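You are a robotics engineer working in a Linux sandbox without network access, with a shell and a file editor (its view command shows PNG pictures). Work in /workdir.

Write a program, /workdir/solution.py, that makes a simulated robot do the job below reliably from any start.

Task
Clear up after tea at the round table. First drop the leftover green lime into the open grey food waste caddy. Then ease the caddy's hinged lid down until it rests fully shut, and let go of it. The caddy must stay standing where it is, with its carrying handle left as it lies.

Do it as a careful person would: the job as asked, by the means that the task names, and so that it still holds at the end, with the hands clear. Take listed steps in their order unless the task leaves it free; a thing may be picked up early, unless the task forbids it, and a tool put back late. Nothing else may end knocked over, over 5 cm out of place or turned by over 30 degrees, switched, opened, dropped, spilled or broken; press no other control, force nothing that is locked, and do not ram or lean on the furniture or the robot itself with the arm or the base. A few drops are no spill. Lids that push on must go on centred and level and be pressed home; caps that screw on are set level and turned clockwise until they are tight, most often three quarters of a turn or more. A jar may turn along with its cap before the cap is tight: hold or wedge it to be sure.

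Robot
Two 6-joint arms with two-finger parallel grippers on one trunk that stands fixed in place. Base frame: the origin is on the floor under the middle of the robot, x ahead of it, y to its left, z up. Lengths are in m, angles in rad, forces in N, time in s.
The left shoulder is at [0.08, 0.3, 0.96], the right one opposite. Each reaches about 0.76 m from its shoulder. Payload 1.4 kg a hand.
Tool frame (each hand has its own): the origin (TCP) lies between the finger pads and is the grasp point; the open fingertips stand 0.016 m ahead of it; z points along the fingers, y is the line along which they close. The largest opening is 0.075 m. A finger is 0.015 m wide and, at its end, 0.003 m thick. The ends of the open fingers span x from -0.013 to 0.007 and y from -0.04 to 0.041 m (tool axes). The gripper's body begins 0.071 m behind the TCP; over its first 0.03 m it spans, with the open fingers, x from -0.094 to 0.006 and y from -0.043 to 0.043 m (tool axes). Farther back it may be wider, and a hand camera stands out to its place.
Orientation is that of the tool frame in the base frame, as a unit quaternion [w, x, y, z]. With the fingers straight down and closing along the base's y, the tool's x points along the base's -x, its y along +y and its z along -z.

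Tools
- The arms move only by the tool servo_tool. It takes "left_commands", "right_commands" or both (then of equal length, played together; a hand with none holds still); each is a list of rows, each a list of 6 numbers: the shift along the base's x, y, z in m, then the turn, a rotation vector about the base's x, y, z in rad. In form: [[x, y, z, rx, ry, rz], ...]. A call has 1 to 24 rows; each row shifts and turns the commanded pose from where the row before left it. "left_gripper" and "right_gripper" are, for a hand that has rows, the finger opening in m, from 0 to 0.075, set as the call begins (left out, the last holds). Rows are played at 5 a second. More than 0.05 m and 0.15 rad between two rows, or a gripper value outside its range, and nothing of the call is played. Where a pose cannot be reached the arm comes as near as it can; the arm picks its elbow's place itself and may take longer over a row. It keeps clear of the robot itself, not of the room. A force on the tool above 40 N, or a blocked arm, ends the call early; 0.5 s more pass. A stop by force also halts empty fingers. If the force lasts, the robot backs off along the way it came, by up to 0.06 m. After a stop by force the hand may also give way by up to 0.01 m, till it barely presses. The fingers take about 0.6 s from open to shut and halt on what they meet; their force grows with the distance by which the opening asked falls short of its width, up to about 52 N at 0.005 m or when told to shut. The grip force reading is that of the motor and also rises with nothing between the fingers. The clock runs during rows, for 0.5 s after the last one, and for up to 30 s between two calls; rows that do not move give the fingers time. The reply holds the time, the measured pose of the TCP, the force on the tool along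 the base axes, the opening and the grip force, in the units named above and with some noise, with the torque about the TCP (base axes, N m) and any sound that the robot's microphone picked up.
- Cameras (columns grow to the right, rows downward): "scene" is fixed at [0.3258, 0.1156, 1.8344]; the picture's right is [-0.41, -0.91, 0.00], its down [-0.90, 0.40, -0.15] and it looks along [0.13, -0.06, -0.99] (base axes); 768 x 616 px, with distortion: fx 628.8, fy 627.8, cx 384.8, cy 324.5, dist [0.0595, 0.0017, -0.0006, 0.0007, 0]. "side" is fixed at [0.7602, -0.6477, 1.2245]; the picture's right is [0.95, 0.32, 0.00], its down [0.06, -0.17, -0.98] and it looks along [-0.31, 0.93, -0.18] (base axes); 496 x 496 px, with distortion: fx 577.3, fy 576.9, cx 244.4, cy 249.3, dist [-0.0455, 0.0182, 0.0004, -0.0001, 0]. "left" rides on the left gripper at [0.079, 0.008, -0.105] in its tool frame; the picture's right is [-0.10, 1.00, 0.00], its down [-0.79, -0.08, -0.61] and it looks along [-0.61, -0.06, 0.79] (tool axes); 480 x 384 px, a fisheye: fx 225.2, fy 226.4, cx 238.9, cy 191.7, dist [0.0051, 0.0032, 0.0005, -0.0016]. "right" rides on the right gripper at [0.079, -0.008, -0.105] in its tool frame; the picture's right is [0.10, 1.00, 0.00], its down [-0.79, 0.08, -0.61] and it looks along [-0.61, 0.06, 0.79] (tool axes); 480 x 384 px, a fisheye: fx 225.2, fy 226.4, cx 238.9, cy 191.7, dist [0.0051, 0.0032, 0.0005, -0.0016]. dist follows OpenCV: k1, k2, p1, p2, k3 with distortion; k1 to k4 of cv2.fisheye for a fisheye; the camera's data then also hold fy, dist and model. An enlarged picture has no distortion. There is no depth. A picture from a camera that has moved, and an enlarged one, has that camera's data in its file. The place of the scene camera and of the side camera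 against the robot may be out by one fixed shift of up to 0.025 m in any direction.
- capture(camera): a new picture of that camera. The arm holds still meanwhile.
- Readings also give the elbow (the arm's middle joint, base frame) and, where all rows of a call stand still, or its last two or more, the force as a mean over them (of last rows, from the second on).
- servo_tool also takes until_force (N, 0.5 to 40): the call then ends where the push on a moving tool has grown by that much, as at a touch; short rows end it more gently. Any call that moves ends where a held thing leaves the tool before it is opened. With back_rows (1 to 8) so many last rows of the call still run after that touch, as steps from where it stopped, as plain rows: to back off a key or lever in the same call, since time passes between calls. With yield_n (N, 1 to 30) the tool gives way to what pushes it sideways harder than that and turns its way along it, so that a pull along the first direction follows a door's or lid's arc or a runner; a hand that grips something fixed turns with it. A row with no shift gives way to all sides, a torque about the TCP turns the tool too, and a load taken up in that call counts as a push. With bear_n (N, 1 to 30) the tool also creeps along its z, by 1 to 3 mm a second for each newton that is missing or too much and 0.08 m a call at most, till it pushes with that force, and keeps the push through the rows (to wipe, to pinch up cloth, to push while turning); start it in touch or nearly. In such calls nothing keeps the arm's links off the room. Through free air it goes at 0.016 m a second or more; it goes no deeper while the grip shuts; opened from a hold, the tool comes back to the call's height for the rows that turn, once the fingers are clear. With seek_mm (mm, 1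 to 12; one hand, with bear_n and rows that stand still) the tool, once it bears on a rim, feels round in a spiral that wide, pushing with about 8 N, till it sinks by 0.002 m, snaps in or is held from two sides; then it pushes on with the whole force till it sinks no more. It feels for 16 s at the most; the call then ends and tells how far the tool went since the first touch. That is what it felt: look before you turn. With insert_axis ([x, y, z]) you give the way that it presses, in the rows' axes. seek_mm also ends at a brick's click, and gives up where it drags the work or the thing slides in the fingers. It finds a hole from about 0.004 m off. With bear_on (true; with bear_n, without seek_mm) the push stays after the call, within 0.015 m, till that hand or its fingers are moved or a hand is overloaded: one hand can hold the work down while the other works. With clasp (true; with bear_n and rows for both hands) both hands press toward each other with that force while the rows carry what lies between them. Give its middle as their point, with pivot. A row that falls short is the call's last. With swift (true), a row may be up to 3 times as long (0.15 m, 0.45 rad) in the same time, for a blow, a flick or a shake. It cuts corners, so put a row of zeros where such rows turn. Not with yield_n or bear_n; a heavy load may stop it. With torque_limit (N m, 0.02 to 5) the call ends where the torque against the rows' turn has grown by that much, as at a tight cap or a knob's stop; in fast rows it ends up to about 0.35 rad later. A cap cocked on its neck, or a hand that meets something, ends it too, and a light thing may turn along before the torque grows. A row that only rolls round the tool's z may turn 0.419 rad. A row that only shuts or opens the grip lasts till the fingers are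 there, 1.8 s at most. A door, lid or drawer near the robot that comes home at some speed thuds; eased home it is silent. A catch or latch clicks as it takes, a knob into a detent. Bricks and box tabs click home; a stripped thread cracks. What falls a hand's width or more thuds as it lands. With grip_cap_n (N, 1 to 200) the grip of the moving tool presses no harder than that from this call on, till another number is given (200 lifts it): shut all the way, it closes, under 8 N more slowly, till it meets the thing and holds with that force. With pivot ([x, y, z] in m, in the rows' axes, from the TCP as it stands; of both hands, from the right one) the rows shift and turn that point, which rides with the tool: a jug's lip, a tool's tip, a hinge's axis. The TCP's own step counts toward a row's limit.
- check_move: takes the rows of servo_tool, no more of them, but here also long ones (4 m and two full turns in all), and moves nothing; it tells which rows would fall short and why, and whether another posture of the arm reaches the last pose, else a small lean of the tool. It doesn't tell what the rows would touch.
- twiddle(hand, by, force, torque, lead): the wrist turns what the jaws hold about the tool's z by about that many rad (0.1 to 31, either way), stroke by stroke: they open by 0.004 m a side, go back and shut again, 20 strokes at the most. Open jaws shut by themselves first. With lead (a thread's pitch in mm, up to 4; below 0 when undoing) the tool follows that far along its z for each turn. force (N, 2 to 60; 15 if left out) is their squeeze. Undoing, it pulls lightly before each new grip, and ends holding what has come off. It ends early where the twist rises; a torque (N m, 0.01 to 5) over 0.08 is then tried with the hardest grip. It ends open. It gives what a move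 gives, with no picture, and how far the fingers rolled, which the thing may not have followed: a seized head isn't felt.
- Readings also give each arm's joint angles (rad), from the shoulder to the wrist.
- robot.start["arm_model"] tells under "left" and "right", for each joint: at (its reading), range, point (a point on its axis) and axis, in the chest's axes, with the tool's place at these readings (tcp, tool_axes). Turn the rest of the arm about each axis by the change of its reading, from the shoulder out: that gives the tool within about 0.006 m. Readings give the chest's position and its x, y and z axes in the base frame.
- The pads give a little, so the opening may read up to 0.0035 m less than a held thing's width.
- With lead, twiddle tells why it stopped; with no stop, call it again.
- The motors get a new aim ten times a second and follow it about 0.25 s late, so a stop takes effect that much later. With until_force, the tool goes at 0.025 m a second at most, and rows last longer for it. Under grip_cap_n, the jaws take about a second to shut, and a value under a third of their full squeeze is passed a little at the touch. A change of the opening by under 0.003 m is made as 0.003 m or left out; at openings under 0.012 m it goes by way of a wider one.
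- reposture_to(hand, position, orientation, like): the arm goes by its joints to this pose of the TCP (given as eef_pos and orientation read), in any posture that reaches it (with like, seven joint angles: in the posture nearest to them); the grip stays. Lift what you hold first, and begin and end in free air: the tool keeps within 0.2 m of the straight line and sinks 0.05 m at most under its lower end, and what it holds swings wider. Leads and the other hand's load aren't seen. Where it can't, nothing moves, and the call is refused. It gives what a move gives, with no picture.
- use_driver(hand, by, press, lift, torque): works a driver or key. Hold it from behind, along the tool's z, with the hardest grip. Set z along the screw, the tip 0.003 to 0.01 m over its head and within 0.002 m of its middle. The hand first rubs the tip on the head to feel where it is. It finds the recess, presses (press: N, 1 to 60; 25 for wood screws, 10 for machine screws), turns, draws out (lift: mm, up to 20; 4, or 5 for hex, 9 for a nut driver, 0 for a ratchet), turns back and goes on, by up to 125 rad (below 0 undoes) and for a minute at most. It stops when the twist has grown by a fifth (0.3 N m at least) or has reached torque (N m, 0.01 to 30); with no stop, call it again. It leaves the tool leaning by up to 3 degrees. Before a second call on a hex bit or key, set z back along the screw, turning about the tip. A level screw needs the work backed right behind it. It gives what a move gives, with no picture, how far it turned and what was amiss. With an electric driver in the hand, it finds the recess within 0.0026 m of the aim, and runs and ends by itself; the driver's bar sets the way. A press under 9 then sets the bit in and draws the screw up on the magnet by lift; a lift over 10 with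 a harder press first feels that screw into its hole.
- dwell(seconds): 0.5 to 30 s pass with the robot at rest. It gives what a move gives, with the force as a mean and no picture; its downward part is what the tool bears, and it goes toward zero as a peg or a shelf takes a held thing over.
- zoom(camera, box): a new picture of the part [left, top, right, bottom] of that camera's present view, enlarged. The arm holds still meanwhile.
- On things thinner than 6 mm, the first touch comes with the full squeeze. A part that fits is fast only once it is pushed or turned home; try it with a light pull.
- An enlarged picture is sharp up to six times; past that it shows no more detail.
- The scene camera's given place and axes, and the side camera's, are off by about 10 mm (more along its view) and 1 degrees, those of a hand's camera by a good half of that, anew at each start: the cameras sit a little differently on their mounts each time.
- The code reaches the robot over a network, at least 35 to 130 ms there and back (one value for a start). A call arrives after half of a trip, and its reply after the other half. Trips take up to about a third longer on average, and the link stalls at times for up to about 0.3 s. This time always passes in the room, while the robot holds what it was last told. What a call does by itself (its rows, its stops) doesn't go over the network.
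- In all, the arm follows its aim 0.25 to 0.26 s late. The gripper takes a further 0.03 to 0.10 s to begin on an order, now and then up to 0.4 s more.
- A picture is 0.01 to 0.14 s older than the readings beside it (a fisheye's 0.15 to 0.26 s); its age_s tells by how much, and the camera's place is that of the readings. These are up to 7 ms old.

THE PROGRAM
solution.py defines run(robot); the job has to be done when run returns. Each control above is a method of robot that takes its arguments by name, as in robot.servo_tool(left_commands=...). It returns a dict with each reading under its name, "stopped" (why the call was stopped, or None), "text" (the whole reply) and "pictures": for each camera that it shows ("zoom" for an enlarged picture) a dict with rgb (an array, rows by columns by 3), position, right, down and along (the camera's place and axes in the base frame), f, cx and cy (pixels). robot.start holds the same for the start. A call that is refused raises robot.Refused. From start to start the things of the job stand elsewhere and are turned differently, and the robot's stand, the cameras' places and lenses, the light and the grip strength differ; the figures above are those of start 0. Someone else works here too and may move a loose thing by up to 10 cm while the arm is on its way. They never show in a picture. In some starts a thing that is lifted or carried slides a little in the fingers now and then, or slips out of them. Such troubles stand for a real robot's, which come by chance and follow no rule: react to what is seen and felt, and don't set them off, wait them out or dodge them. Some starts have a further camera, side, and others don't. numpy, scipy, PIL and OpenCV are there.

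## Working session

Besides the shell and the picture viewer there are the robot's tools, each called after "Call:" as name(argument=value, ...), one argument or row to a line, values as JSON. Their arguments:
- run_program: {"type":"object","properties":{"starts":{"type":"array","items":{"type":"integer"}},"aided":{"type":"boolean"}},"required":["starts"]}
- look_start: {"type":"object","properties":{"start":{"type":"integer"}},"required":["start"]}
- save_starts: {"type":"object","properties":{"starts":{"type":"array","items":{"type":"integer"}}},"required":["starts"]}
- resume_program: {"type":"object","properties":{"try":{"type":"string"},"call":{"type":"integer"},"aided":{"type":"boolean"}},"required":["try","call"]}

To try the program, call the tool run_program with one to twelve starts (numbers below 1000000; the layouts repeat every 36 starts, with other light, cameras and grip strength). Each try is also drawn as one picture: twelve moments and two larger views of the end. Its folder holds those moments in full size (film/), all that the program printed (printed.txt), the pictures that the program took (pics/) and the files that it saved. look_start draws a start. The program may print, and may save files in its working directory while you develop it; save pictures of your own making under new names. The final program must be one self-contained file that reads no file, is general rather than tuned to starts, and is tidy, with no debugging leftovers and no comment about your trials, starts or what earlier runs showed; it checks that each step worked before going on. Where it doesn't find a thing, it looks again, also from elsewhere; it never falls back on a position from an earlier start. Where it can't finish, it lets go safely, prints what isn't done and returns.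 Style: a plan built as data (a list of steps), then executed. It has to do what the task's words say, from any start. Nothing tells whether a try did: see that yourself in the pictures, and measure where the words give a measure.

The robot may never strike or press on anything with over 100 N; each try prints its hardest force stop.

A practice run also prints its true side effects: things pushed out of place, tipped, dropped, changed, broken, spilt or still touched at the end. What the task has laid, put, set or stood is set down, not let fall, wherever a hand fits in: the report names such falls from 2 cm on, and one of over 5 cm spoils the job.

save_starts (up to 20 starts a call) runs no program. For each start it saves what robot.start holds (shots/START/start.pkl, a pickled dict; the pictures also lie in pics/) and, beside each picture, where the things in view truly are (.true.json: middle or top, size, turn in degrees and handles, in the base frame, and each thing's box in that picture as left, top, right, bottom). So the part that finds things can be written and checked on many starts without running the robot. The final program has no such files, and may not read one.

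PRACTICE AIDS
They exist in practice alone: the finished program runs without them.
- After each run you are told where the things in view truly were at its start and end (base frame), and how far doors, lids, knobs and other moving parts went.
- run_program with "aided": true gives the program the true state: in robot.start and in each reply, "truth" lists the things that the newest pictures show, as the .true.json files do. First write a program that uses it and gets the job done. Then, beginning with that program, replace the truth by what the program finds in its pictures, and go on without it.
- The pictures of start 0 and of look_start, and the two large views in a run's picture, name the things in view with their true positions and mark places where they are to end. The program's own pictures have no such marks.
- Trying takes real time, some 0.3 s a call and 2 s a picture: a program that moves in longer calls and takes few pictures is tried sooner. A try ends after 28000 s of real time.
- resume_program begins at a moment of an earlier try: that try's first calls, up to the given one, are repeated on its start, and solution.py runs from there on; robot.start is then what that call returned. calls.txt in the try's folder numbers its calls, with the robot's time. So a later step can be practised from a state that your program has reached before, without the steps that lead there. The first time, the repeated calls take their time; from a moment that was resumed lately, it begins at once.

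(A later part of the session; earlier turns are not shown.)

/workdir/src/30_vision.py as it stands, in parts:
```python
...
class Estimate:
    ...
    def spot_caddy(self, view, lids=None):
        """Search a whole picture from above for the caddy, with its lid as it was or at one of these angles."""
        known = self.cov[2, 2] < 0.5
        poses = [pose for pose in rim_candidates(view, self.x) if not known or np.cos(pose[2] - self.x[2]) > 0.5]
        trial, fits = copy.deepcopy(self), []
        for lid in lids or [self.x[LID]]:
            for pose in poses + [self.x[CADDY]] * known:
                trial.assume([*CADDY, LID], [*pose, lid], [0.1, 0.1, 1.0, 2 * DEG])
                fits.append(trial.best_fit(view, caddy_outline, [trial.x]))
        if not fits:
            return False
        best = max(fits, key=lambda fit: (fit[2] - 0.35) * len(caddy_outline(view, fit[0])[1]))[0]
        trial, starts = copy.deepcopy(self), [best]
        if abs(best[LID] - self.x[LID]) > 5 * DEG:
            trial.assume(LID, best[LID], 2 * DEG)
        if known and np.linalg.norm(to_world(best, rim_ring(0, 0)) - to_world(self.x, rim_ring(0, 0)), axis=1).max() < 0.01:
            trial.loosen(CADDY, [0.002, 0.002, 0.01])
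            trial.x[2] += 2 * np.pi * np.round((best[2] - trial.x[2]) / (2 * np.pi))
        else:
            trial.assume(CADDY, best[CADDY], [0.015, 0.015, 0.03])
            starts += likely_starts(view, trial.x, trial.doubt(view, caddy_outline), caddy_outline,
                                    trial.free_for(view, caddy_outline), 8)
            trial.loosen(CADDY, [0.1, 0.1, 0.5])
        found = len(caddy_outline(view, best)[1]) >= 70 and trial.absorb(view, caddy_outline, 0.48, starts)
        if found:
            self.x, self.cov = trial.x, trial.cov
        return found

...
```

```bash
cd /workdir && cat src/40_plan.py
```

```text
# ---------------------------------------------------------------- planning

AMPLE_ROOM, AMPLE_GAP, LEAST_LEEWAY = 0.25, 0.035, 0.15
STAND_OFF = 0.085
LID_JAWS, LID_LOW = 0.032, 14 * DEG
ANY_TURN = np.array([[80, 195], [-75, 75], [-110, 110]]) * DEG


def wrist_axes(hand, place, turns):
    """Tool axes from a pitch, a swivel and a roll, counted from the arm's way out to the place."""
    out = place - shoulder_axis(hand)
    return (about(2, np.arctan2(out[..., 1], out[..., 0])) @ about(1, turns[..., 0])
            @ about(0, turns[..., 1]) @ about(2, turns[..., 2]))


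def grasp_pose(hand, x, grasp, back=0.0):
    """The tool round the lime, or drawn back from it. grasp: three turns and a depth."""
    axes = wrist_axes(hand, x[LIME], grasp)
    return x[LIME] + 0.004 * axes[..., 0] + (grasp[..., 3] - back)[..., None] * axes[..., 2], axes


def drop_pose(hand, x, drop):
    """The tool over the caddy's mouth. drop: three turns and a place in the caddy's frame."""
    place = to_world(x, drop[..., 3:])
    return place, wrist_axes(hand, place, drop)


def lid_pose(x, hold, angle, back=0.0):
    """The jaws round the edge of the lid at this angle, or drawn back from it.

    hold: which side of the lid, how far round its front corner, which way up the hand is, and the
    hand's swivel, tilt and roll against the lid, first with the lid open and then with it low.
    """
    side, corner = np.sign(hold[..., 0]), np.maximum(hold[..., 1], 0) * np.pi / 2
    reach = RIM_CORNER - 0.007
    point = np.stack([side * (RIM_HALF[0] - RIM_CORNER + reach * np.cos(corner)),
                      RIM_CORNER - RIM_HALF[1] - reach * np.sin(corner) - 0.04 * np.minimum(hold[..., 1], 0),
                      np.full(side.shape, HINGE[2] + LID_THICK / 2)], -1)
    share = np.clip((LID_OPEN - np.asarray(angle)) / (LID_OPEN - LID_LOW), 0, 1)[..., None]
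    swivel, tilt, roll = np.moveaxis(hold[..., 3:6] + share * (hold[..., 6:9] - hold[..., 3:6]), -1, 0)
    axes = (about(2, x[2]) @ about(0, -angle) @ about(2, np.arctan2(np.sin(corner), -side * np.cos(corner)) + swivel)
            @ about(1, np.pi / 2 + tilt) @ about(2, np.sign(hold[..., 2]) * np.pi / 2 + roll))
    return to_world(x, swing(point, angle)) - np.asarray(back)[..., None] * axes[..., 2], axes


def press_pose(hand, x, press, above=0.0):
    """The shut fingertips on the lid, or above it. press: three turns and a place on the lid."""
    spot = np.concatenate([press[..., 3:], np.full_like(press[..., :1], HINGE[2] + LID_THICK + 0.004)], -1)
    spot = to_world(x, swing(spot, LID_ON_CATCH))
    axes = wrist_axes(hand, spot, press)
    return spot - axes @ FINGERTIP + np.asarray(above)[..., None] * UP, axes


def lookout_pose(hand, x, lookout):
    """The tool with its camera at a place. lookout: three turns and that place in the caddy's frame."""
    eye = to_world(x, lookout[..., 3:])
    axes = wrist_axes(hand, eye, lookout)
    return eye - axes @ CAMERA, axes


def search(rate, bounds):
    """The best parameters within the bounds by rounds of random draws, after their merit.

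    rate gives each draw's leeway and cost. The merit is -inf where too little leeway is left.
    """
    low, high = np.array(bounds).T
    random = np.random.default_rng(0)
    draws = random.uniform(low, high, (600 * len(low), len(low)))
    for width in (0.12, 0.07, 0.04, 0.02, 0.0):
        leeway, cost = rate(draws)
        best = np.argsort(cost - leeway)[:15]
        near = draws[best].repeat(20, 0) + random.normal(size=(300, len(low))) * width * (high - low)
        draws = np.vstack([draws[best], np.clip(near, low, high)])
    return (leeway - cost)[best[0]] if leeway[best[0]] > LEAST_LEEWAY else -np.inf, draws[0]


class Planner:
    """Finds poses and routes for one arm that keep clear of the things as they were last seen."""

    def __init__(self, hand, start, x, cups, other_arm, lime_lies):
        self.hand, self.start, self.x, self.cups, self.lime_lies = hand, start, x, cups, lime_lies
        centres, radii = other_arm
        keep = (radii > 0.018) | (np.arange(len(radii)) % 6 == 0)
        self.other_arm = centres[keep], radii[keep] + 0.015

    def gaps(self, q, opening, lid=None, load=False):
        """For each thing, the gap between it and each of the arm's balls."""
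        centres, radii = arm_balls(self.hand, q, opening, load)
        local = to_caddy(self.x, centres)
        arm = (cdist(centres.reshape(-1, 3), self.other_arm[0]) - self.other_arm[1]).min(1).reshape(local.shape[:-1])
        things = {"table": local[..., 2], "body": body_distance(local, hollow=True), "handle": handle_distance(local),
                  "lid": lid_distance(local, np.asarray(self.x[LID] if lid is None else lid)[..., None]),
                  "arm": arm, "trunk": centres[..., 0] - 0.13 + (radii > 0.04), "room": 0.56 - np.abs(centres[..., 1])}
        for number, cup in enumerate(self.cups):
            sideways = np.linalg.norm(centres[..., :2] - cup, axis=-1) - CUP_RADIUS - 0.012
            things[number] = slab_distance(sideways, local[..., 2], 0, CUP_HEIGHT)
        if self.lime_lies:
            things["lime"] = np.linalg.norm(centres - self.x[LIME], axis=-1) - LIME_RADIUS
        return {name: distance - radii for name, distance in things.items()}

    def clearance(self, q, opening, lid=None, load=False, close=None):
        """The least gap. close names the things that the fingers may come nearer to, and how near."""
        gaps = self.gaps(q, opening, lid, load)
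        for name, near in (close or {}).items():
            gaps[name][..., :FINGERS] = AMPLE_GAP + 6 * (gaps[name][..., :FINGERS] - near)
        return np.min([gap.min(-1) for gap in gaps.values()], 0)

    def rate(self, poses, cost, opening, **options):
        """For runs of poses: their leeway, and their cost with that of the way there.

        The leeway is 1 where joints and gaps have ample room all along, and 0 where they have none.
        """
        q, room = inverse(self.hand, *poses)
        jump = np.abs(np.diff(q, axis=1, prepend=q[:, :1])).max(2)
        room = np.minimum(np.minimum(room, 1.1 - jump).min(1) / AMPLE_ROOM, 1)
        leeway, hopeful = room - 10, np.argsort(-room, kind="stable")[:600]
        gap = self.clearance(q[hopeful], opening, **options).min(1) / AMPLE_GAP
        leeway[hopeful] = np.minimum(room[hopeful], gap)
        return leeway, cost + 0.2 * np.linalg.norm((q[:, 0] - self.start) * LEVER, axis=1)

    def grasp(self):
        def rate(draws):
            poses = grasp_pose(self.hand, self.x, draws[:, None], np.array([STAND_OFF, 0.03, 0.0]))
            axes = poses[1][:, 0]
            cost = (0.6 * np.abs(axes[:, 2, 1]) + 0.1 * (1 + axes[:, 2, 2]) + 0.03 * np.abs(draws[:, 1:3]).sum(1)
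                    - 15 * draws[:, 3])
            return self.rate(poses, cost, FULLY_OPEN, close={"table": 0.006, "lime": 0.0})
        return search(rate, [*ANY_TURN, [-0.006, 0.008]])

    def fetch(self):
        """As grasp, with a merit that also counts the way from there to the caddy's mouth."""
        merit, grasp = self.grasp()
        if np.isinf(merit):
            return merit, grasp
        laden = copy.copy(self)
        laden.start = inverse(self.hand, *grasp_pose(self.hand, self.x, grasp, STAND_OFF))[0]
        laden.lime_lies = False
        drop_merit, drop = laden.drop()
        try:
            way = laden.route(drop_pose(self.hand, self.x, drop), 2 * LIME_RADIUS, load=True)
        except Failed:
            return -np.inf, grasp
        return merit + 0.3 * drop_merit - 0.5 * self.toil(way), grasp

    def drop(self):
        def rate(draws):
            poses = drop_pose(self.hand, self.x, draws[:, None])
            cost = 1.5 * (draws[:, 5] - 0.16) + 4 * np.linalg.norm(draws[:, 3:5], axis=1) + poses[1][:, 0, 2, 1] ** 2
            return self.rate(poses, cost, FULLY_OPEN, load=True)
        return search(rate, [*ANY_TURN, [-0.04, 0.04], [-0.035, 0.025], [0.16, 0.3]])

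    def hold(self):
        angles = np.append([self.x[LID]] * 2, np.array([90, 70, 50, 30, 18, 10, 10]) * DEG)
        backs = np.array([STAND_OFF, 0, 0, 0, 0, 0, 0, 0, 0.05])

        def rate(draws):
            cost = draws[:, 3:] ** 2 @ [0.15, 0.3, 0.3, 0.15, 0.8, 2.0] - 0.2 * np.minimum(draws[:, 1], 0)
            return self.rate(lid_pose(self.x, draws[:, None], angles, backs), cost, LID_JAWS,
                             lid=angles, close={"lid": 0.004, "body": 0.002})
        turns = np.array([[-50, 50], [-30, 30], [-30, 30], [-50, 50], [-5, 30], [-15, 15]]) * DEG
        return search(rate, [[-1, 1], [-1, 1], [-1, 1], *turns])

    def press(self):
        def rate(draws):
            poses = press_pose(self.hand, self.x, draws[:, None], np.array([0.04, 0.0]))
            cost = 0.5 * (1 + poses[1][:, 0, 2, 2]) + 2 * np.abs(draws[:, 3]) + 4 * (draws[:, 4] + 0.058)
            return self.rate(poses, cost, 0.0, lid=LID_ON_CATCH, close={"lid": -0.001, "body": 0.0, "handle": 0.0})
        return search(rate, [*ANY_TURN, [-0.055, 0.055], [-0.058, -0.02]])

    def lookout(self, eye, target):
        def rate(draws):
            poses = lookout_pose(self.hand, self.x, draws[:, None])
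            sight = unit(to_world(self.x, target) - to_world(self.x, draws[:, 3:]))
            off_middle = np.einsum("ni,nij->nj", sight, poses[1][:, 0]) - [-0.2, 0, 1]
            return self.rate(poses, off_middle ** 2 @ [3, 0.7, 1], FULLY_OPEN)
        return search(rate, [*ANY_TURN, *(np.array(eye)[:, None] + [[-0.04, 0.04], [-0.04, 0.04], [-0.1, 0.1]])])

    def lid_on_finger(self, q, opening):
        """The angle at which the lid rests on the lower finger."""
        local = to_caddy(self.x, forward(self.hand, q)[0]) - HINGE
        angles = np.arctan2(local[2], -local[1]) - np.linspace(2, 12, 41) * DEG
        free = self.gaps(np.tile(q, (len(angles), 1)), opening, angles)["lid"].min(1) > 0
        return max(angles[np.cumprod(free).sum() - 1] if free[0] else angles[10], LID_ON_CATCH)

    def toil(self, path):
        """How long a way is, and how high it leads."""
        length = np.linalg.norm(np.diff(path, axis=0) * LEVER, axis=1).sum()
        return length + 2 * (forward(self.hand, path)[0][:, 2].max() - self.x[TABLE] - RIM_Z)

    def route(self, pose, opening, load=False):
        """Joint angles on the way to a pose, with a wide berth except where its two ends have none."""
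        goal = inverse(self.hand, *pose)[0]
        ends, random = np.array([self.start, goal]), np.random.default_rng(0)
        at_ends = self.clearance(ends, opening, load=load)

        def advance(start, end):
            """The last clear joint angles on the straight way, and whether those are its end."""
            q = np.linspace(start, end, 2 + int(np.linalg.norm((end - start) * LEVER) / 0.01))
            berth = np.minimum((at_ends + 0.1 * cdist(q * LEVER, ends * LEVER)).min(1), AMPLE_GAP) - 0.004
            clear = np.cumprod(self.clearance(q, opening, load=load) >= berth).sum()
            return q[max(clear - 1, 0)], clear == len(q)

        def grow(tree, aim):
            """Lengthen the tree's nearest branch toward the aim."""
            branch = tree[np.argmin(cdist([branch[-1] * LEVER for branch in tree], [aim * LEVER]))]
            q, arrived = advance(branch[-1], aim)
            tree.append(branch + [q if arrived else 0.2 * branch[-1] + 0.8 * q])
            return arrived

        def shortened(path):
            for _ in range(120):
                at = np.sort(random.uniform(0, len(path) - 1, 2))
                (i, j), (a, b) = at.astype(int), [path[int(t)] + t % 1 * (path[int(t) + 1] - path[int(t)]) for t in at]
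                if i < j and advance(a, b)[1]:
                    path = path[:i + 1] + [a, b] + path[j + 1:]

        if advance(*ends)[1]:
            return ends
        trees, found = [[[self.start]], [[goal]]], []
        for attempt in range(3000):
            side = attempt % 2
            aim = ends[side] + random.uniform() * (ends[1 - side] - ends[side]) + random.normal(size=6) * 0.55
            grow(trees[side], np.clip(aim, EASY_LOW, EASY_HIGH))
            if grow(trees[1 - side], trees[side][-1][-1]):
                found.append(shortened(trees[0][-1] + trees[1][-1][-2::-1]))
                trees = [[[self.start]], [[goal]]]
                if len(found) == 4 or attempt > 600:
                    break
        if not found:
            raise Failed(f"the {self.hand} arm has no clear way")
        return min(found, key=self.toil)
```

```bash
cd /workdir && cat src/50_job.py src/60_steps.py
```

```text
# ---------------------------------------------------------------- looking and moving

GRIP_FORCE, LIME_WIDTHS = 25, (0.034, 0.064)
# Places for a hand's camera and what it looks at, in the caddy's frame.
HIGH_LOOKOUTS = [([-0.22, y, 0.5], [0, 0, 0.15]) for y in (0.2, -0.2)]
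LIME_LOOKOUTS = [([0, -0.01, 0.36], [0, 0, 0])] + [
    ([0.25 * x, 0.28 * y, 0.3], [0.2 * x, 0.2 * y, 0]) for x, y in [(-1, 0), (0, 1), (1, 0), (0, -1)]]


def tool_rows(hand, joints):
    """The tool's shifts and turns from each set of joint angles to the next."""
    places, axes = forward(hand, joints)
    return np.hstack([np.diff(places, axis=0), turn_between(axes[:-1], axes[1:])])


def row_sizes(rows, step):
    return np.maximum(np.linalg.norm(rows[:, :3], axis=1), np.linalg.norm(rows[:, 3:], axis=1) / 3.6) / step


class Job:
    """The robot, and what is known so far."""

    def __init__(self, robot):
        self.robot, self.reading, self.estimate = robot, robot.start, Estimate()
        self.home = {hand: read_joints(robot.start, hand) for hand in HANDS}
        self.last_look, self.mounts, self.cups = dict(self.home), {}, []
        self.lime_lies = self.carrying = self.clicked = self.thudded = False
        self.drag = {hand: np.zeros(6) for hand in HANDS}
        self.hand = self.grasp = self.hold = None

    @property
    def x(self):
        return self.estimate.x

    def call(self, control, **arguments):
        reply = control(**arguments)
        self.reading, heard = {**self.reading, **reply}, str(reply.get("heard"))
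        self.clicked, self.thudded = self.clicked or "click" in heard, self.thudded or "thud" in heard
        return self.reading

    def joints(self, hand):
        return read_joints(self.reading, hand) + self.x[SLACK[hand]]

    def opening(self, hand):
        return self.reading[hand + "_opening"]

    def holds_lime(self):
        return LIME_WIDTHS[0] < self.opening(self.hand) < LIME_WIDTHS[1]

    def look(self, camera):
        if camera in HANDS:
            self.call(self.robot.dwell, seconds=0.5)
        reply = self.call(self.robot.capture, camera=camera)
        if camera in HANDS:
            q = read_joints(reply, camera)
            self.estimate.loosen(SLACK[camera], 0.12 * DEG + 0.005 * np.abs(q - self.last_look[camera]).max())
            self.last_look[camera] = q
            self.mounts.setdefault(camera, hand_mount(reply, camera))
        return View(camera, reply, self.mounts.get(camera))

    def check_caddy(self, view):
        """Refine the estimate by the caddy's outline in a picture, and tell whether it matched."""
        self.estimate.loosen(CADDY, [0.001, 0.001, 0.004])
        return self.estimate.absorb(view, caddy_outline, 0.42)

    def caddy_stayed(self):
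        """Search for the caddy anew from above, and tell whether it still stands about where it did."""
        before = to_world(self.x, rim_ring(0, 0))
        self.estimate.spot_caddy(self.look("scene"))
        return np.linalg.norm(to_world(self.x, rim_ring(0, 0)) - before, axis=1).max() < 0.015

    def look_around(self, spot, lookouts):
        """Look from above, then with a hand's camera from each lookout, until spot finds its thing."""
        if spot(self.look("scene")):
            return True
        for eye, target in lookouts:
            try:
                hand, lookout = self.choose(lambda planner: planner.lookout(eye, np.array(target)))
                self.take_over(hand)
                self.travel(hand, lookout_pose(hand, self.x, lookout))
            except Failed:
                continue
            if spot(self.look(hand)) or spot(self.look("scene")):
                return True
        return False

    def planner(self, hand, other_at_home=False):
        other = next(name for name in HANDS if name != hand)
        q = self.home[other] + self.x[SLACK[other]] if other_at_home else self.joints(other)
        return Planner(hand, self.joints(hand), self.x, self.cups, arm_balls(other, q, FULLY_OPEN), self.lime_lies)

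    def choose(self, plan):
        """The hand that does something best, with a leaning to the one in use, and its parameters."""
        plans = {hand: plan(self.planner(hand, other_at_home=True)) for hand in HANDS}
        hand = max(HANDS, key=lambda name: plans[name][0] + 0.2 * (name == self.hand))
        if np.isinf(plans[hand][0]):
            raise Failed("neither hand gets there without touching something")
        return hand, plans[hand][1]

    def take_over(self, hand):
        """Make this the hand in use; the other one goes back to where it began."""
        if self.hand not in (None, hand):
            self.travel(self.hand, forward(self.hand, self.home[self.hand] + self.x[SLACK[self.hand]]))
        self.hand = hand

    def play(self, hand, path, step=0.035, rest=1):
        """Shift the commanded pose as along these joint angles, leading each joint by its friction."""
        fine = np.vstack([np.linspace(start, end, 30) for start, end in zip(path, path[1:])])
        work = np.cumsum(row_sizes(tool_rows(hand, fine), step) + 1e-9)
        marks = np.cumsum([0, 0.5] + [1] * int(work[-1]) + [0.5])
        joints = np.column_stack([np.interp(marks / marks[-1] * work[-1], np.append(0, work), q) for q in fine.T])
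        drags = [self.drag[hand]]
        for change in np.diff(joints, axis=0):
            drags.append(np.clip(drags[-1] + 2 * change, -FRICTION, FRICTION))
        self.drag[hand], rows = drags[-1], tool_rows(hand, joints + drags)
        parts = np.ceil(row_sizes(rows, 0.041) + 1e-9).astype(int)
        rows = np.vstack([(rows / parts[:, None]).repeat(parts, 0), np.zeros((rest, 6))])
        for call in np.array_split(rows, (len(rows) + 23) // 24):
            self.call(self.robot.servo_tool, **{hand + "_commands": call.tolist()})
            if self.carrying and not self.holds_lime():
                raise Failed("the lime has slipped out")
            if self.reading["stopped"]:
                raise Failed(f"the {hand} arm was stopped: {self.reading['stopped']}")

    def move(self, hand, joints, step=0.035, within=None):
        """Go through these true joint angles, then correct until the tool is that near the last."""
        path = np.atleast_2d(joints) - self.x[SLACK[hand]]
        self.play(hand, [read_joints(self.reading, hand), *path], step)
        for _ in range(3 if within else 0):
            now = read_joints(self.reading, hand)
            places, axes = forward(hand, np.array([now, path[-1]]))
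            if np.linalg.norm(places[1] - places[0]) < within and np.linalg.norm(turn_between(*axes)) < 2 * DEG:
                break
            self.play(hand, [now, now + 0.8 * (path[-1] - now)], step)

    def follow(self, hand, poses, step=0.012, within=None):
        self.move(hand, inverse(hand, *poses)[0], step, within)

    def travel(self, hand, pose, within=None):
        self.move(hand, self.planner(hand).route(pose, self.opening(hand), self.carrying)[1:], within=within)

    def draw_back(self, hand, distance, rise=0.0, step=0.012):
        place, axes = forward(hand, self.joints(hand))
        self.follow(hand, (np.linspace(place, place - distance * axes[:, 2] + rise * UP, 4)[1:], axes), step)

    def set_jaws(self, hand, opening, rows=4):
        self.call(self.robot.servo_tool, grip_cap_n=GRIP_FORCE,
                  **{hand + "_commands": [[0.0] * 6] * rows, hand + "_gripper": opening})


# ---------------------------------------------------------------- the steps

def find_caddy(job):
    """Find the caddy and the cups, and tie the hands' cameras in."""
    views = [job.look(hand) for hand in HANDS]
    for view in views:
        job.estimate.absorb(view, finger_outline, 0.45)
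    if not job.look_around(job.estimate.spot_caddy, HIGH_LOOKOUTS):
        raise Failed("the caddy is not in sight")
    for view in views:
        job.check_caddy(view)


def lime_is_inside(job):
    return beyond_rim(to_caddy(job.x, job.x[LIME])) < -0.02


def find_lime(job):
    job.lime_lies = job.look_around(job.estimate.spot_lime, LIME_LOOKOUTS)
    if not job.lime_lies:
        raise Failed("the lime is not in sight")


def lime_stayed(job):
    """Measure the lime with the hand's camera, and tell whether it still lies about where it did."""
    before, view = job.x[LIME], job.look(job.hand)
    job.check_caddy(view)
    return job.estimate.spot_lime(view) and np.linalg.norm(job.x[LIME] - before) < 0.025


def pick_up_lime(job):
    if job.carrying:
        return
    job.caddy_stayed()
    job.cups = find_cups(job.look("scene"), job.x)
    find_lime(job)
    if lime_is_inside(job):
        return
    hand, job.grasp = job.choose(Planner.fetch)
    job.take_over(hand)
    job.travel(hand, grasp_pose(hand, job.x, job.grasp, STAND_OFF))
    if not lime_stayed(job) or not job.caddy_stayed():
        raise Failed("things are no longer where they were")
    job.follow(hand, grasp_pose(hand, job.x, job.grasp, np.array([STAND_OFF - 0.01, 0.04])), within=0.004)
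    if not lime_stayed(job):
        raise Failed("the lime is no longer where it was")
    job.follow(hand, grasp_pose(hand, job.x, job.grasp, np.array([0.035, 0.0])), step=0.008, within=0.004)
    job.set_jaws(hand, 0.0, rows=7)
    if not job.holds_lime():
        raise Failed("the fingers missed the lime")
    job.carrying, job.lime_lies = True, False
    job.draw_back(hand, STAND_OFF, step=0.02)


def drop_lime(job):
    if not job.carrying:
        return
    merit, drop = job.planner(job.hand).drop()
    if np.isinf(merit):
        raise Failed("the hand cannot get over the caddy")
    job.travel(job.hand, drop_pose(job.hand, job.x, drop), within=0.01)
    if not job.caddy_stayed():
        raise Failed("the caddy is no longer where it was")
    job.carrying = False
    job.set_jaws(job.hand, FULLY_OPEN, rows=7)


def check_lime(job):
    find_lime(job)
    if not lime_is_inside(job):
        raise Failed("the lime lies outside the caddy")
    job.lime_lies = False


def lid_is_down(job):
    """Look from above whether the lid stands open or lies on the caddy."""
    if not job.look_around(lambda view: job.estimate.spot_caddy(view, [LID_OPEN, LID_ON_CATCH]), HIGH_LOOKOUTS):
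        raise Failed("the caddy is not in sight")
    return job.x[LID] < LID_LOW


def take_lid(job):
    """Put the jaws loosely round the edge of the open lid."""
    if job.hold is not None and lid_is_down(job):
        return
    hand, job.hold = job.choose(Planner.hold)
    job.take_over(hand)
    job.travel(hand, lid_pose(job.x, job.hold, job.x[LID], STAND_OFF))
    if not job.caddy_stayed():
        raise Failed("the caddy is no longer where it was")
    seen = job.check_caddy(job.look(hand))
    job.follow(hand, lid_pose(job.x, job.hold, job.x[LID], np.array([STAND_OFF - 0.01, 0.045])), within=0.004)
    if not job.check_caddy(job.look(hand)) and not seen:
        raise Failed("the hand's camera does not show the lid where it should be")
    job.follow(hand, lid_pose(job.x, job.hold, job.x[LID], np.array([0.04, 0.0])), within=0.003)
    job.set_jaws(hand, LID_JAWS)


def ease_lid(job):
    """Tip the lid over, carry it down on the lower finger, and slide that out just above the rim."""
    hand, angle = job.hand, job.x[LID]
    if angle < LID_LOW:
        return
    for goal, step in [(60 * DEG, 0.008), (30 * DEG, 0.012), (LID_LOW, 0.008)]:
        job.follow(hand, lid_pose(job.x, job.hold, np.linspace(angle, goal, 7)[1:]), step)
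        angle = goal
        job.estimate.assume(LID, job.planner(hand).lid_on_finger(job.joints(hand), LID_JAWS), 1.5 * DEG)
        job.check_caddy(job.look(hand))
    joints = inverse(hand, *lid_pose(job.x, job.hold, np.linspace(angle, LID_ON_CATCH, 40)))[0]
    above_rim = job.planner(hand).gaps(joints, LID_JAWS)["body"].min(1) > 0.003
    job.move(hand, joints[:max(1, np.cumprod(above_rim).sum())], step=0.004, within=0.004)
    job.estimate.assume(LID, LID_ON_CATCH, 1.5 * DEG)
    job.draw_back(hand, 0.05, rise=0.006, step=0.007)
    if not lid_is_down(job):
        raise Failed("the lid has stayed open")


def press_lid(job):
    """Press on the lid's front with shut fingers, harder and harder, until its catch clicks."""
    if job.clicked:
        return
    hand, press = job.choose(Planner.press)
    job.take_over(hand)
    job.set_jaws(hand, 0.0)
    job.travel(hand, press_pose(hand, job.x, press, 0.04))
    job.check_caddy(job.look(hand))
    job.follow(hand, press_pose(hand, job.x, press, np.array([0.035, 0.0])), step=0.008)
    q, pushed = read_joints(job.reading, hand), 0.0
    places, axes = forward(hand, q + 1e-4 * np.vstack([np.zeros(6), np.eye(6)]))
    heights = (places + axes @ FINGERTIP)[:, 2]
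    give = (heights[0] - heights[1:]) / 1e-4 / STIFFNESS
    for force in [*range(2, 12), *range(12, 32, 2)]:
        job.play(hand, [q + pushed * give, q + force * give], step=0.006, rest=0)
        pushed = force
        if job.clicked:
            break
    job.play(hand, [q + pushed * give, q], rest=0)
    job.draw_back(hand, 0.0, rise=0.05)
    if not job.clicked:
        raise Failed("the lid's catch did not click")


def clear_hands(job):
    job.take_over(None)
    if not lid_is_down(job):
        raise Failed("the lid does not look shut")


def let_go(job, for_good):
    """Free the hand after a step has failed. It keeps a lime that it holds, unless this is the end."""
    hand = job.hand
    job.carrying = job.carrying and job.holds_lime()
    if hand is None or job.carrying and not for_good:
        return
    if job.carrying:
        job.travel(hand, grasp_pose(hand, job.x, job.grasp, STAND_OFF))
        job.follow(hand, grasp_pose(hand, job.x, job.grasp, np.array([0.04, 0.0])), step=0.008)
        job.carrying = False
    job.set_jaws(hand, FULLY_OPEN)
    place, axes = forward(hand, job.joints(hand))
    joints = inverse(hand, place - np.array([[0.0], [0.05]]) * axes[:, 2], axes)[0]
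    here, back = job.planner(hand).clearance(joints, FULLY_OPEN)
    if here < min(back, AMPLE_GAP):
        job.draw_back(hand, 0.05)
    if for_good:
        job.take_over(None)


# Each step: its name, what does it, and the step from which to begin again where it fails.
PLAN = [
    ("find the caddy", find_caddy, find_caddy),
    ("pick up the lime", pick_up_lime, pick_up_lime),
    ("drop the lime into the caddy", drop_lime, pick_up_lime),
    ("see that the lime is in the caddy", check_lime, pick_up_lime),
    ("take the lid by its edge", take_lid, take_lid),
    ("ease the lid down", ease_lid, take_lid),
    ("press the lid home", press_lid, take_lid),
    ("take the hands clear", clear_hands, clear_hands),
]
MOST_TRIES = 6


def run(robot):
    job, steps = Job(robot), [step for _, step, _ in PLAN]
    at, failures = 0, [0] * len(PLAN)
    for _ in range(MOST_TRIES * len(PLAN) ** 2):
        name, step, again_from = PLAN[at]
        try:
            step(job)
            at += 1
        except (Failed, robot.Refused) as trouble:
            print(f"Could not {name}: {trouble}.")
            failures[at] += 1
            try:
                let_go(job, for_good=failures[at] == MOST_TRIES)
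            except (Failed, robot.Refused) as trouble:
                print(f"Could not get the hand clear: {trouble}.")
            if failures[at] == MOST_TRIES:
                break
            at = steps.index(again_from)
        if at == len(PLAN):
            print("The lime is in the caddy, and the lid is shut.")
            return
    print("Not done: " + "; ".join(name for name, _, _ in PLAN[at:]) + ".")
```

```bash
cd /workdir && sed -i 's/known = self.cov\[2, 2\] < 0.5/known = bool(self.cov[2, 2] < 0.5)/' src/30_vision.py && cat dev/debug.py dev/mock.py dev/build.sh dev/watchdog.py dev/common.py dev/t_scene.py dev/fits.py && timeout 300 python dev/t_scene.py 12 23 25 28 30
```

```text
# ---- practice instrumentation
import time as _time, pickle as _pickle
np.set_printoptions(precision=3, suppress=True, linewidth=200)
_LOG = open('log.txt', 'w'); _N = [0]; _REC = []
def _log(*a): print(*a, file=_LOG, flush=True)
def _truth(r): return {t['name']: t for t in r.get('truth', [])}
_call = Job.call
def _c(self, control, **a):
    self.reading = {k: v for k, v in self.reading.items() if k != 'heard'}
    r = _call(self, control, **a); _N[0] += 1; T = _truth(r); h = self.hand or 'left'
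    rows = a.get(h + '_commands')
    if 'seconds' in a and not r.get('heard'): return r
    _log(_N[0], 't%.1f' % r['clock'], a.get('camera') or ('rows%d d%s' % (len(rows), (np.sum(rows, 0)[:3] * 1000).round()) if rows else list(a)), h[0], np.array(r[h + '_eef_pos']), 'op', r[h + '_opening'], 'Fz', r[h + '_wrist_force'][2],
         'lid', T.get('food waste caddy lid', {}).get('now'), T.get('food waste caddy', {}).get('centre', ''), T.get('lime', {}).get('centre', ''), r.get('heard') or '', r['stopped'] or '', 'SHORT' if 'short' in r['text'] else '')
    return r
Job.call = _c
_bf = Estimate.best_fit; _last = [None]
def _b(self, *a, **k):
    _last[0] = _bf(self, *a, **k); return _last[0]
Estimate.best_fit = _b
_ab = Estimate.absorb
def _a(self, view, outline, least, starts=None):
    x0, c0 = self.x.copy(), self.cov.copy(); ok = _ab(self, view, outline, least, starts); x = _last[0][0]; sh = ''
    if view.name in HANDS:
        tcp = lambda y: to_caddy(y, forward(view.name, view.joints[view.name] + y[SLACK[view.name]])[0])
        J = np.array([tcp(y) - tcp(self.x) for y in self.x + 1e-6 * np.eye(SIZE)]).T / 1e-6
        sh = 'tcp in caddy %s shift %s sd %s' % ((tcp(self.x) * 1000).round(), ((tcp(x) - tcp(x0)) * 1000).round(1), (np.sqrt(np.diag(J @ self.cov @ J.T)) * 1000).round(1))
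    pl, al = outline(view, x)
    _log('   fit', view.name, outline.__name__[:5], ok, 'match %.2f n %d lid %.1f' % (_last[0][2], len(al), x[LID] / DEG), sh)
    if outline is caddy_outline:
        im = (255 * (np.asarray(view.lens['rgb'])[..., ::-1] / 255.) ** 0.7).astype('u1')
        if len(al):
            for u in view.project(x, pl(x)): cv2.circle(im, tuple(np.int32(u * 8)), 8, (0, 255, 0) if ok else (0, 0, 255), -1, cv2.LINE_AA, 3)
        cv2.putText(im, '%d %.2f' % (_N[0], _last[0][2]), (5, 22), 0, 0.7, (255, 255, 0), 2); cv2.imwrite('fit_%03d_%s.jpg' % (_N[0], view.name), im)
    return ok
Estimate.absorb = _a
_sl = Estimate.spot_lime
def _s(self, view):
    ok = _sl(self, view); _log('   lime', view.name, ok, self.x[LIME], [(round(b[1], 3), round(b[2], 2)) for b in green_balls(view, self.x)][:4]); return ok
Estimate.spot_lime = _s
_ch = Job.choose
def _h(self, plan):
    def p(planner):
        out = plan(planner); _log('   plan', planner.hand, '%.2f' % out[0], out[1]); return out
    return _ch(self, p)
Job.choose = _h
_print = print
def print(*a, **k):
    _print(*a, **k)
    if 'file' not in k: _print('##', *a, file=_LOG, flush=True)

_mv = Job.play
def _m(self, hand, path, *a, **k):
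    _mv(self, hand, path, *a, **k)
    _log('      err', ((forward(hand, read_joints(self.reading, hand))[0] - forward(hand, path[-1])[0]) * 1000).round(1), ((read_joints(self.reading, hand) - path[-1]) / DEG).round(1))
Job.play = _m
def _wrap(f):
    def g(job):
        _log('## step', f.__name__); f(job)
    return g
_W = {f: _wrap(f) for _, f, _ in PLAN}
PLAN = [(n, _W[f], _W[b]) for n, f, b in PLAN]
exec(open('/workdir/dev/common.py').read())
class Refused(Exception): pass
class Mock:
    Refused=Refused
    def __init__(s,n,lime=None):
        s.d=load(n); T=true_things(n); s.caddy=true_caddy(T); s.lime=np.array((T['lime']['centre'][:2] if lime is None else list(lime))+[0.747])
        s.q={h:read_joints(s.d,h) for h in HANDS}; s.cmd={h:list(forward(h,s.q[h])) for h in HANDS}; s.op={h:0.075 for h in HANDS}
        s.held=None; s.t=0; s.calls=0; s.pics=0; s.minroom=9; s.start=s.reply(); s.push=0
    def reply(s,**k):
        r={'clock':s.t,'stopped':None,'text':'',**k}
        for h,sd in HANDS.items():
            q=s.q[h]; r[h+'_joint angles']=[-sd*q[0],q[1],0,q[2],q[3],np.pi/2-sd*q[4],-sd*q[5]]; r[h+'_opening']=s.op[h]
        return r
    def capture(s,camera): s.pics+=1; return s.reply(pictures={camera:s.d['pictures'][camera]})
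    def dwell(s,seconds): s.t+=seconds; return s.reply()
    def servo_tool(s,**a):
        s.calls+=1; heard=None
        for h in HANDS:
            rows=a.get(h+'_commands')
            if not rows: continue
            assert 1<=len(rows)<=24
            for r in np.array(rows):
                assert np.linalg.norm(r[:3])<=0.05 and np.linalg.norm(r[3:])<=0.15,r
                s.cmd[h]=[s.cmd[h][0]+r[:3],turn(r[3:])@s.cmd[h][1]]; s.q[h],room=inverse(h,*s.cmd[h]); s.minroom=min(s.minroom,room); s.t+=0.2
            s.t+=0.5
            if h+'_gripper' in a:
                g=a[h+'_gripper']; s.op[h]=g
                if g==0 and np.linalg.norm(s.cmd[h][0]-s.lime)<0.03: s.op[h]=0.047; s.held=h
                elif s.held==h: s.lime=np.r_[s.cmd[h][0][:2],0.75]; s.held=None; heard='thud'
            if s.op[h]==0 and s.cmd[h][0][2]<0.915: heard='click'
        return s.reply(heard=heard)
class View:
    def __init__(s,name,*a): s.name=name
def sc(self,view,lids=None): self.x[CADDY]=M.caddy; self.x[SLACK['left']]=0; self.x[SLACK['right']]=0; return True
def sl(self,view): self.x[LIME]=M.lime; return True
Estimate.spot_caddy=sc; Estimate.spot_lime=sl; Estimate.absorb=lambda *a:True
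find_cups=lambda v,x:[np.array(t['centre'][:2]) for n,t in true_things(S).items() if 'cup' in n]
_r=Planner.route; notes=[]
def rr(self,*a,**k):
    t=time.time(); p=_r(self,*a,**k); notes.append('%s%.1f/%.2f'%(self.hand[0].upper() if k else self.hand[0],np.linalg.norm(np.diff(p,axis=0)*LEVER,axis=1).sum(),forward(self.hand,p)[0][:,2].max())); return p
Planner.route=rr
_l=Planner.lid_on_finger
_db=Job.draw_back
def db(self,hand,dist,**k):
    if self.hold is not None and dist: notes.append('rest%.1f'%(self.planner(hand).lid_on_finger(self.joints(hand),LID_JAWS)/DEG))
    _db(self,hand,dist,**k)
Job.draw_back=db
_print=print
def print(*a,**k):
    if not str(a[0]).startswith('The lime is in'): _print(*a,**k)
if __name__=='__main__':
  for S in [int(a) for a in sys.argv[1:]] or range(36):
    M=Mock(S); notes.clear(); t=time.time(); run(M); print(S,'t%.0f calls %d pics %d room %.2f cpu %.0f'%(M.t,M.calls,M.pics,M.minroom,time.time()-t),*notes,flush=True)
#!/bin/bash
cd /workdir
if [ "$1" = final ]; then cat src/[0-9]*.py > solution.py; else cat dev/watchdog.py src/[0-9]*.py dev/debug.py $1 > solution.py; fi
python -c "import ast;ast.parse(open('solution.py').read())"
import faulthandler as _fh, sys as _sys
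_fh.dump_traceback_later(900, exit=True, file=open('watchdog.txt','w'))
import sys,json,pickle,glob,os,time
import numpy as np,cv2
np.set_printoptions(precision=3,suppress=True,linewidth=170)
for _f in sorted(glob.glob('/workdir/src/[0-9]*.py')): exec(compile(open(_f).read(),_f,'exec'))
def true_things(s):
    T={}
    for f in glob.glob(f'/workdir/shots/{s}/pics/*.true.json'):
        for t in json.load(open(f))['things']: T[t['name']]=t
    return T
def load(s): return pickle.load(open(f'/workdir/shots/{s}/start.pkl','rb'))
def true_caddy(T):
    c=T['food waste caddy']; return np.array(c['centre'][:2]+[c['yaw']*DEG])
def wrap(a): return (a+np.pi)%(2*np.pi)-np.pi
def draw(view,x,outlines,scale=1,gamma=0.7):
    im=(255*(view.lens['rgb'][...,::-1]/255.)**gamma).astype('u1')
    im=cv2.resize(im,None,fx=scale,fy=scale,interpolation=cv2.INTER_CUBIC)
    for o in outlines:
        pl,al=o(view,x)
        if len(al):
            for u in view.project(x,pl(x)): cv2.circle(im,tuple(np.int32(((u+0.5)*scale-0.5)*8)),9,(0,255,0),-1,cv2.LINE_AA,3)
    return im
def sheet(ims,f,cols=4):
    ims=list(ims); h=max(i.shape[0] for i in ims); w=max(i.shape[1] for i in ims)
    ims=[cv2.copyMakeBorder(i,0,h-i.shape[0],0,w-i.shape[1],0) for i in ims]
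    while len(ims)%cols: ims.append(np.zeros_like(ims[0]))
    cv2.imwrite(f,np.vstack([np.hstack(ims[i:i+cols]) for i in range(0,len(ims),cols)]))
exec(open('dev/common.py').read())
ss=[int(a) for a in sys.argv[1:]] or range(36)
_bf=Estimate.best_fit; last=[0]
def bf(self,*a,**k):
    r=_bf(self,*a,**k); last[0]=r[2]; return r
Estimate.best_fit=bf
errs=[];ims=[]
for s in ss:
    d=load(s); T=true_things(s); t=time.time(); E=Estimate(); v=View('scene',d); L=np.array(T['lime']['centre'])
    def err():
        e=E.x[:3]-true_caddy(T); e[2]=wrap(e[2]); return e*[1000,1000,1/DEG]
    ok=E.spot_caddy(v); line='%d %s %.2f %s'%(s,ok,last[0],err().round()); e0=err()
    for h in HANDS:
        w=View(h,d,hand_mount(d,h)); E.absorb(w,finger_outline,0.45); n=len(caddy_outline(w,E.x)[1]); ok=E.absorb(w,caddy_outline,0.45)
        line+=' | %s n%d %.2f %s'%(h[0],n,last[0],err().round()); ims.append(cv2.putText(draw(w,E.x,[caddy_outline],1,0.6),'%d %.2f'%(s,last[0]),(5,25),0,0.8,(255,255,0),2))
    ok=E.spot_lime(v); errs.append(np.r_[e0,err(),(E.x[LIME]-L)*1000])
    print(line,'lime',ok,errs[-1][6:].round(),'%.1fs'%(time.time()-t),flush=True)
print(np.mean(errs,0),np.std(errs,0)); pickle.dump(ims,open('/tmp/ims.pkl','wb'))
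exec(open('/workdir/dev/common.py').read())
d=sys.argv[1]; lo=int(sys.argv[2]) if len(sys.argv)>2 else 0; hi=int(sys.argv[3]) if len(sys.argv)>3 else 999
ims=[cv2.resize(cv2.imread(f),(480,384),interpolation=cv2.INTER_AREA) for f in sorted(glob.glob(f'runs/{d}/fit_*.jpg')) if lo<=int(os.path.basename(f)[4:7])<=hi]
sheet(ims,'dev/a.png',4)
12 True 0.78 [-20.  -9.   1.] | l n96 0.76 [-17.  -0.   0.] | r n146 0.62 [-5.  1.  1.] lime True [-7. -2.  3.] 2.4s
23 True 0.73 [13.  3. -0.] | l n117 0.64 [-1. -0. -0.] | r n123 0.69 [-3. -5. -0.] lime True [-3. -6.  3.] 3.6s
25 True 0.64 [-1. -8. -1.] | l n68 0.67 [-3.  5. -1.] | r n115 0.64 [-2.  4. -1.] lime True [-2.  3.  3.] 3.8s
28 True 0.70 [-9. 11.  0.] | l n90 0.60 [-10.  17.   0.] | r n116 0.65 [-7. 17.  0.] lime True [-9. 14.  4.] 3.1s
30 True 0.78 [22. 12. -0.] | l n100 0.61 [-11.   8.  -1.] | r n81 0.51 [-14.   7.  -1.] lime True [-7. 12.  3.] 2.4s
[ 1.02   1.774 -0.233 -6.28   4.984 -0.255 -5.627  4.462  3.136] [15.035  8.986  0.54   4.027  7.287  0.587  2.637  7.747  0.387]
```

```bash
cd /workdir && dev/build.sh && timeout 400 python dev/mock.py 0 3 5 6
```

```text
0 t76 calls 33 pics 20 room 0.25 cpu 9 L1.0/1.19 R0.8/1.11 r0.7/0.88 r0.7/1.08 r0.4/1.11 rest3.3 r1.0/0.99 r0.5/1.00
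3 t88 calls 42 pics 20 room 0.29 cpu 10 L1.0/1.23 R1.0/1.17 l0.5/0.89 l1.1/1.26 l0.9/1.21 r0.7/1.13 rest3.2 r0.8/0.99 r0.4/1.00
5 t72 calls 33 pics 20 room 0.23 cpu 7 L0.4/0.97 R0.4/0.98 l0.1/0.88 l0.4/0.97 l0.5/1.09 rest3.5 l1.1/0.99 l0.5/1.00
6 t89 calls 44 pics 20 room 0.15 cpu 12 L1.0/1.16 R0.6/0.99 r1.2/1.08 r0.6/0.99 r0.6/0.98 l0.3/1.11 rest4.1 l0.9/0.99 l0.6/1.01
```

Call:
run_program(
  starts=[3,5,6,9],
  aided=true,
)

```text
start 3: the program ran to its end; ended at 112 s after 62 calls; force stops 0; side effects: none; picture: runs/012_start3/film.png
truly, at the start (base frame, m): lime middle [0.437, -0.015, 0.744], turned -163.0 degrees; food waste caddy middle [0.548, -0.139, 0.819], turned 26.0 degrees; food waste caddy lid middle [0.491, -0.022, 1.004], turned to 108.0 degrees (shut 0.0, open 108.0); food waste caddy handle middle [0.507, -0.055, 0.878], turned to -94.0 degrees (shut -94.0, open 94.0); cornflower teacup middle [0.723, -0.283, 0.754], turned -59.0 degrees
truly, at the end (base frame, m): lime middle [0.478, -0.123, 0.749], turned -34.0 degrees; food waste caddy middle [0.548, -0.14, 0.819], turned 26.0 degrees; food waste caddy lid middle [0.548, -0.141, 0.92], turned to -0.0 degrees (shut 0.0, open 108.0); food waste caddy handle middle [0.507, -0.055, 0.878], turned to -94.0 degrees (shut -94.0, open 94.0); cornflower teacup middle [0.723, -0.283, 0.754], turned -59.0 degrees
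truly, parts that move: food waste caddy lid turns from 0 (shut) to 108 (open) degrees: 108 at the start, -0 to 108 on the way, -0 at the end; food waste caddy handle turns from -94 (shut) to 94 (open) degrees: -94 at the start, -94 to -94 on the way, -94 at the end
The lime is in the caddy, and the lid is shut.

start 5: the program ran to its end; ended at 47 s after 48 calls; force stops 0; side effects: none; picture: runs/012_start5/film.png
truly, at the start (base frame, m): lime middle [0.437, 0.243, 0.744], turned 144.0 degrees; food waste caddy middle [0.626, 0.037, 0.819], turned -52.0 degrees; food waste caddy lid middle [0.729, 0.117, 1.004], turned to 108.0 degrees (shut 0.0, open 108.0); food waste caddy handle middle [0.7, 0.095, 0.878], turned to -94.0 degrees (shut -94.0, open 94.0); cornflower teacup middle [0.77, -0.094, 0.754], turned -59.0 degrees; marigold teacup middle [0.829, 0.275, 0.754], turned -43.0 degrees
truly, at the end (base frame, m): lime middle [0.437, 0.243, 0.744], turned 144.0 degrees; food waste caddy middle [0.626, 0.037, 0.819], turned -52.0 degrees; food waste caddy lid middle [0.729, 0.117, 1.004], turned to 108.0 degrees (shut 0.0, open 108.0); food waste caddy handle middle [0.7, 0.095, 0.878], turned to -94.0 degrees (shut -94.0, open 94.0); cornflower teacup middle [0.77, -0.094, 0.754], turned -59.0 degrees; marigold teacup middle [0.829, 0.275, 0.754], turned -43.0 degrees
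truly, parts that move: food waste caddy lid turns from 0 (shut) to 108 (open) degrees: 108 at the start, 108 to 108 on the way, 108 at the end; food waste caddy handle turns from -94 (shut) to 94 (open) degrees: -94 at the start, -94 to -94 on the way, -94 at the end
Could not pick up the lime: things are no longer where they were.
Could not pick up the lime: things are no longer where they were.
Could not pick up the lime: things are no longer where they were.
Could not pick up the lime: things are no longer where they were.
Could not pick up the lime: things are no longer where they were.
Could not pick up the lime: things are no longer where they were.
Not done: pick up the lime; drop the lime into the caddy; see that the lime is in the caddy; take the lid by its edge; ease the lid down; press the lid home; take the hands clear.

start 6: the program ran to its end; ended at 172 s after 121 calls; force stops 0; side effects: none; picture: runs/012_start6/film.png
truly, at the start (base frame, m): lime middle [0.358, 0.112, 0.744], turned -47.0 degrees; food waste caddy middle [0.437, -0.038, 0.819], turned -40.0 degrees; food waste caddy lid middle [0.522, 0.061, 1.004], turned to 108.0 degrees (shut 0.0, open 108.0); food waste caddy handle middle [0.498, 0.033, 0.878], turned to -94.0 degrees (shut -94.0, open 94.0); cornflower teacup middle [0.641, -0.121, 0.754], turned -59.0 degrees
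truly, at the end (base frame, m): lime middle [0.358, 0.112, 0.744], turned -47.0 degrees; food waste caddy middle [0.437, -0.038, 0.819], turned -40.0 degrees; food waste caddy lid middle [0.522, 0.061, 1.004], turned to 108.0 degrees (shut 0.0, open 108.0); food waste caddy handle middle [0.498, 0.033, 0.878], turned to -94.0 degrees (shut -94.0, open 94.0); cornflower teacup middle [0.641, -0.121, 0.754], turned -59.0 degrees
truly, parts that move: food waste caddy lid turns from 0 (shut) to 108 (open) degrees: 108 at the start, 108 to 108 on the way, 108 at the end; food waste caddy handle turns from -94 (shut) to 94 (open) degrees: -94 at the start, -94 to -94 on the way, -94 at the end
Could not pick up the lime: the fingers missed the lime.
Could not pick up the lime: the fingers missed the lime.
Could not pick up the lime: the fingers missed the lime.
Could not pick up the lime: the fingers missed the lime.
Could not pick up the lime: the fingers missed the lime.
Could not pick up the lime: the fingers missed the lime.
Not done: pick up the lime; drop the lime into the caddy; see that the lime is in the caddy; take the lid by its edge; ease the lid down; press the lid home; take the hands clear.

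start 9: the program ran to its end; ended at 109 s after 63 calls; force stops 0; side effects: none; picture: runs/012_start9/film.png
truly, at the start (base frame, m): lime middle [0.35, 0.108, 0.744], turned 87.0 degrees; food waste caddy middle [0.614, 0.066, 0.819], turned -80.0 degrees; food waste caddy lid middle [0.743, 0.089, 1.004], turned to 108.0 degrees (shut 0.0, open 108.0); food waste caddy handle middle [0.707, 0.082, 0.878], turned to -94.0 degrees (shut -94.0, open 94.0)
truly, at the end (base frame, m): lime middle [0.667, 0.02, 0.749], turned 111.0 degrees; food waste caddy middle [0.615, 0.066, 0.819], turned -80.0 degrees; food waste caddy lid middle [0.614, 0.066, 0.92], turned to -0.0 degrees (shut 0.0, open 108.0); food waste caddy handle middle [0.707, 0.083, 0.878], turned to -94.0 degrees (shut -94.0, open 94.0)
truly, parts that move: food waste caddy lid turns from 0 (shut) to 108 (open) degrees: 108 at the start, -0 to 108 on the way, -0 at the end; food waste caddy handle turns from -94 (shut) to 94 (open) degrees: -94 at the start, -94 to -94 on the way, -94 at the end
The lime is in the caddy, and the lid is shut.
```

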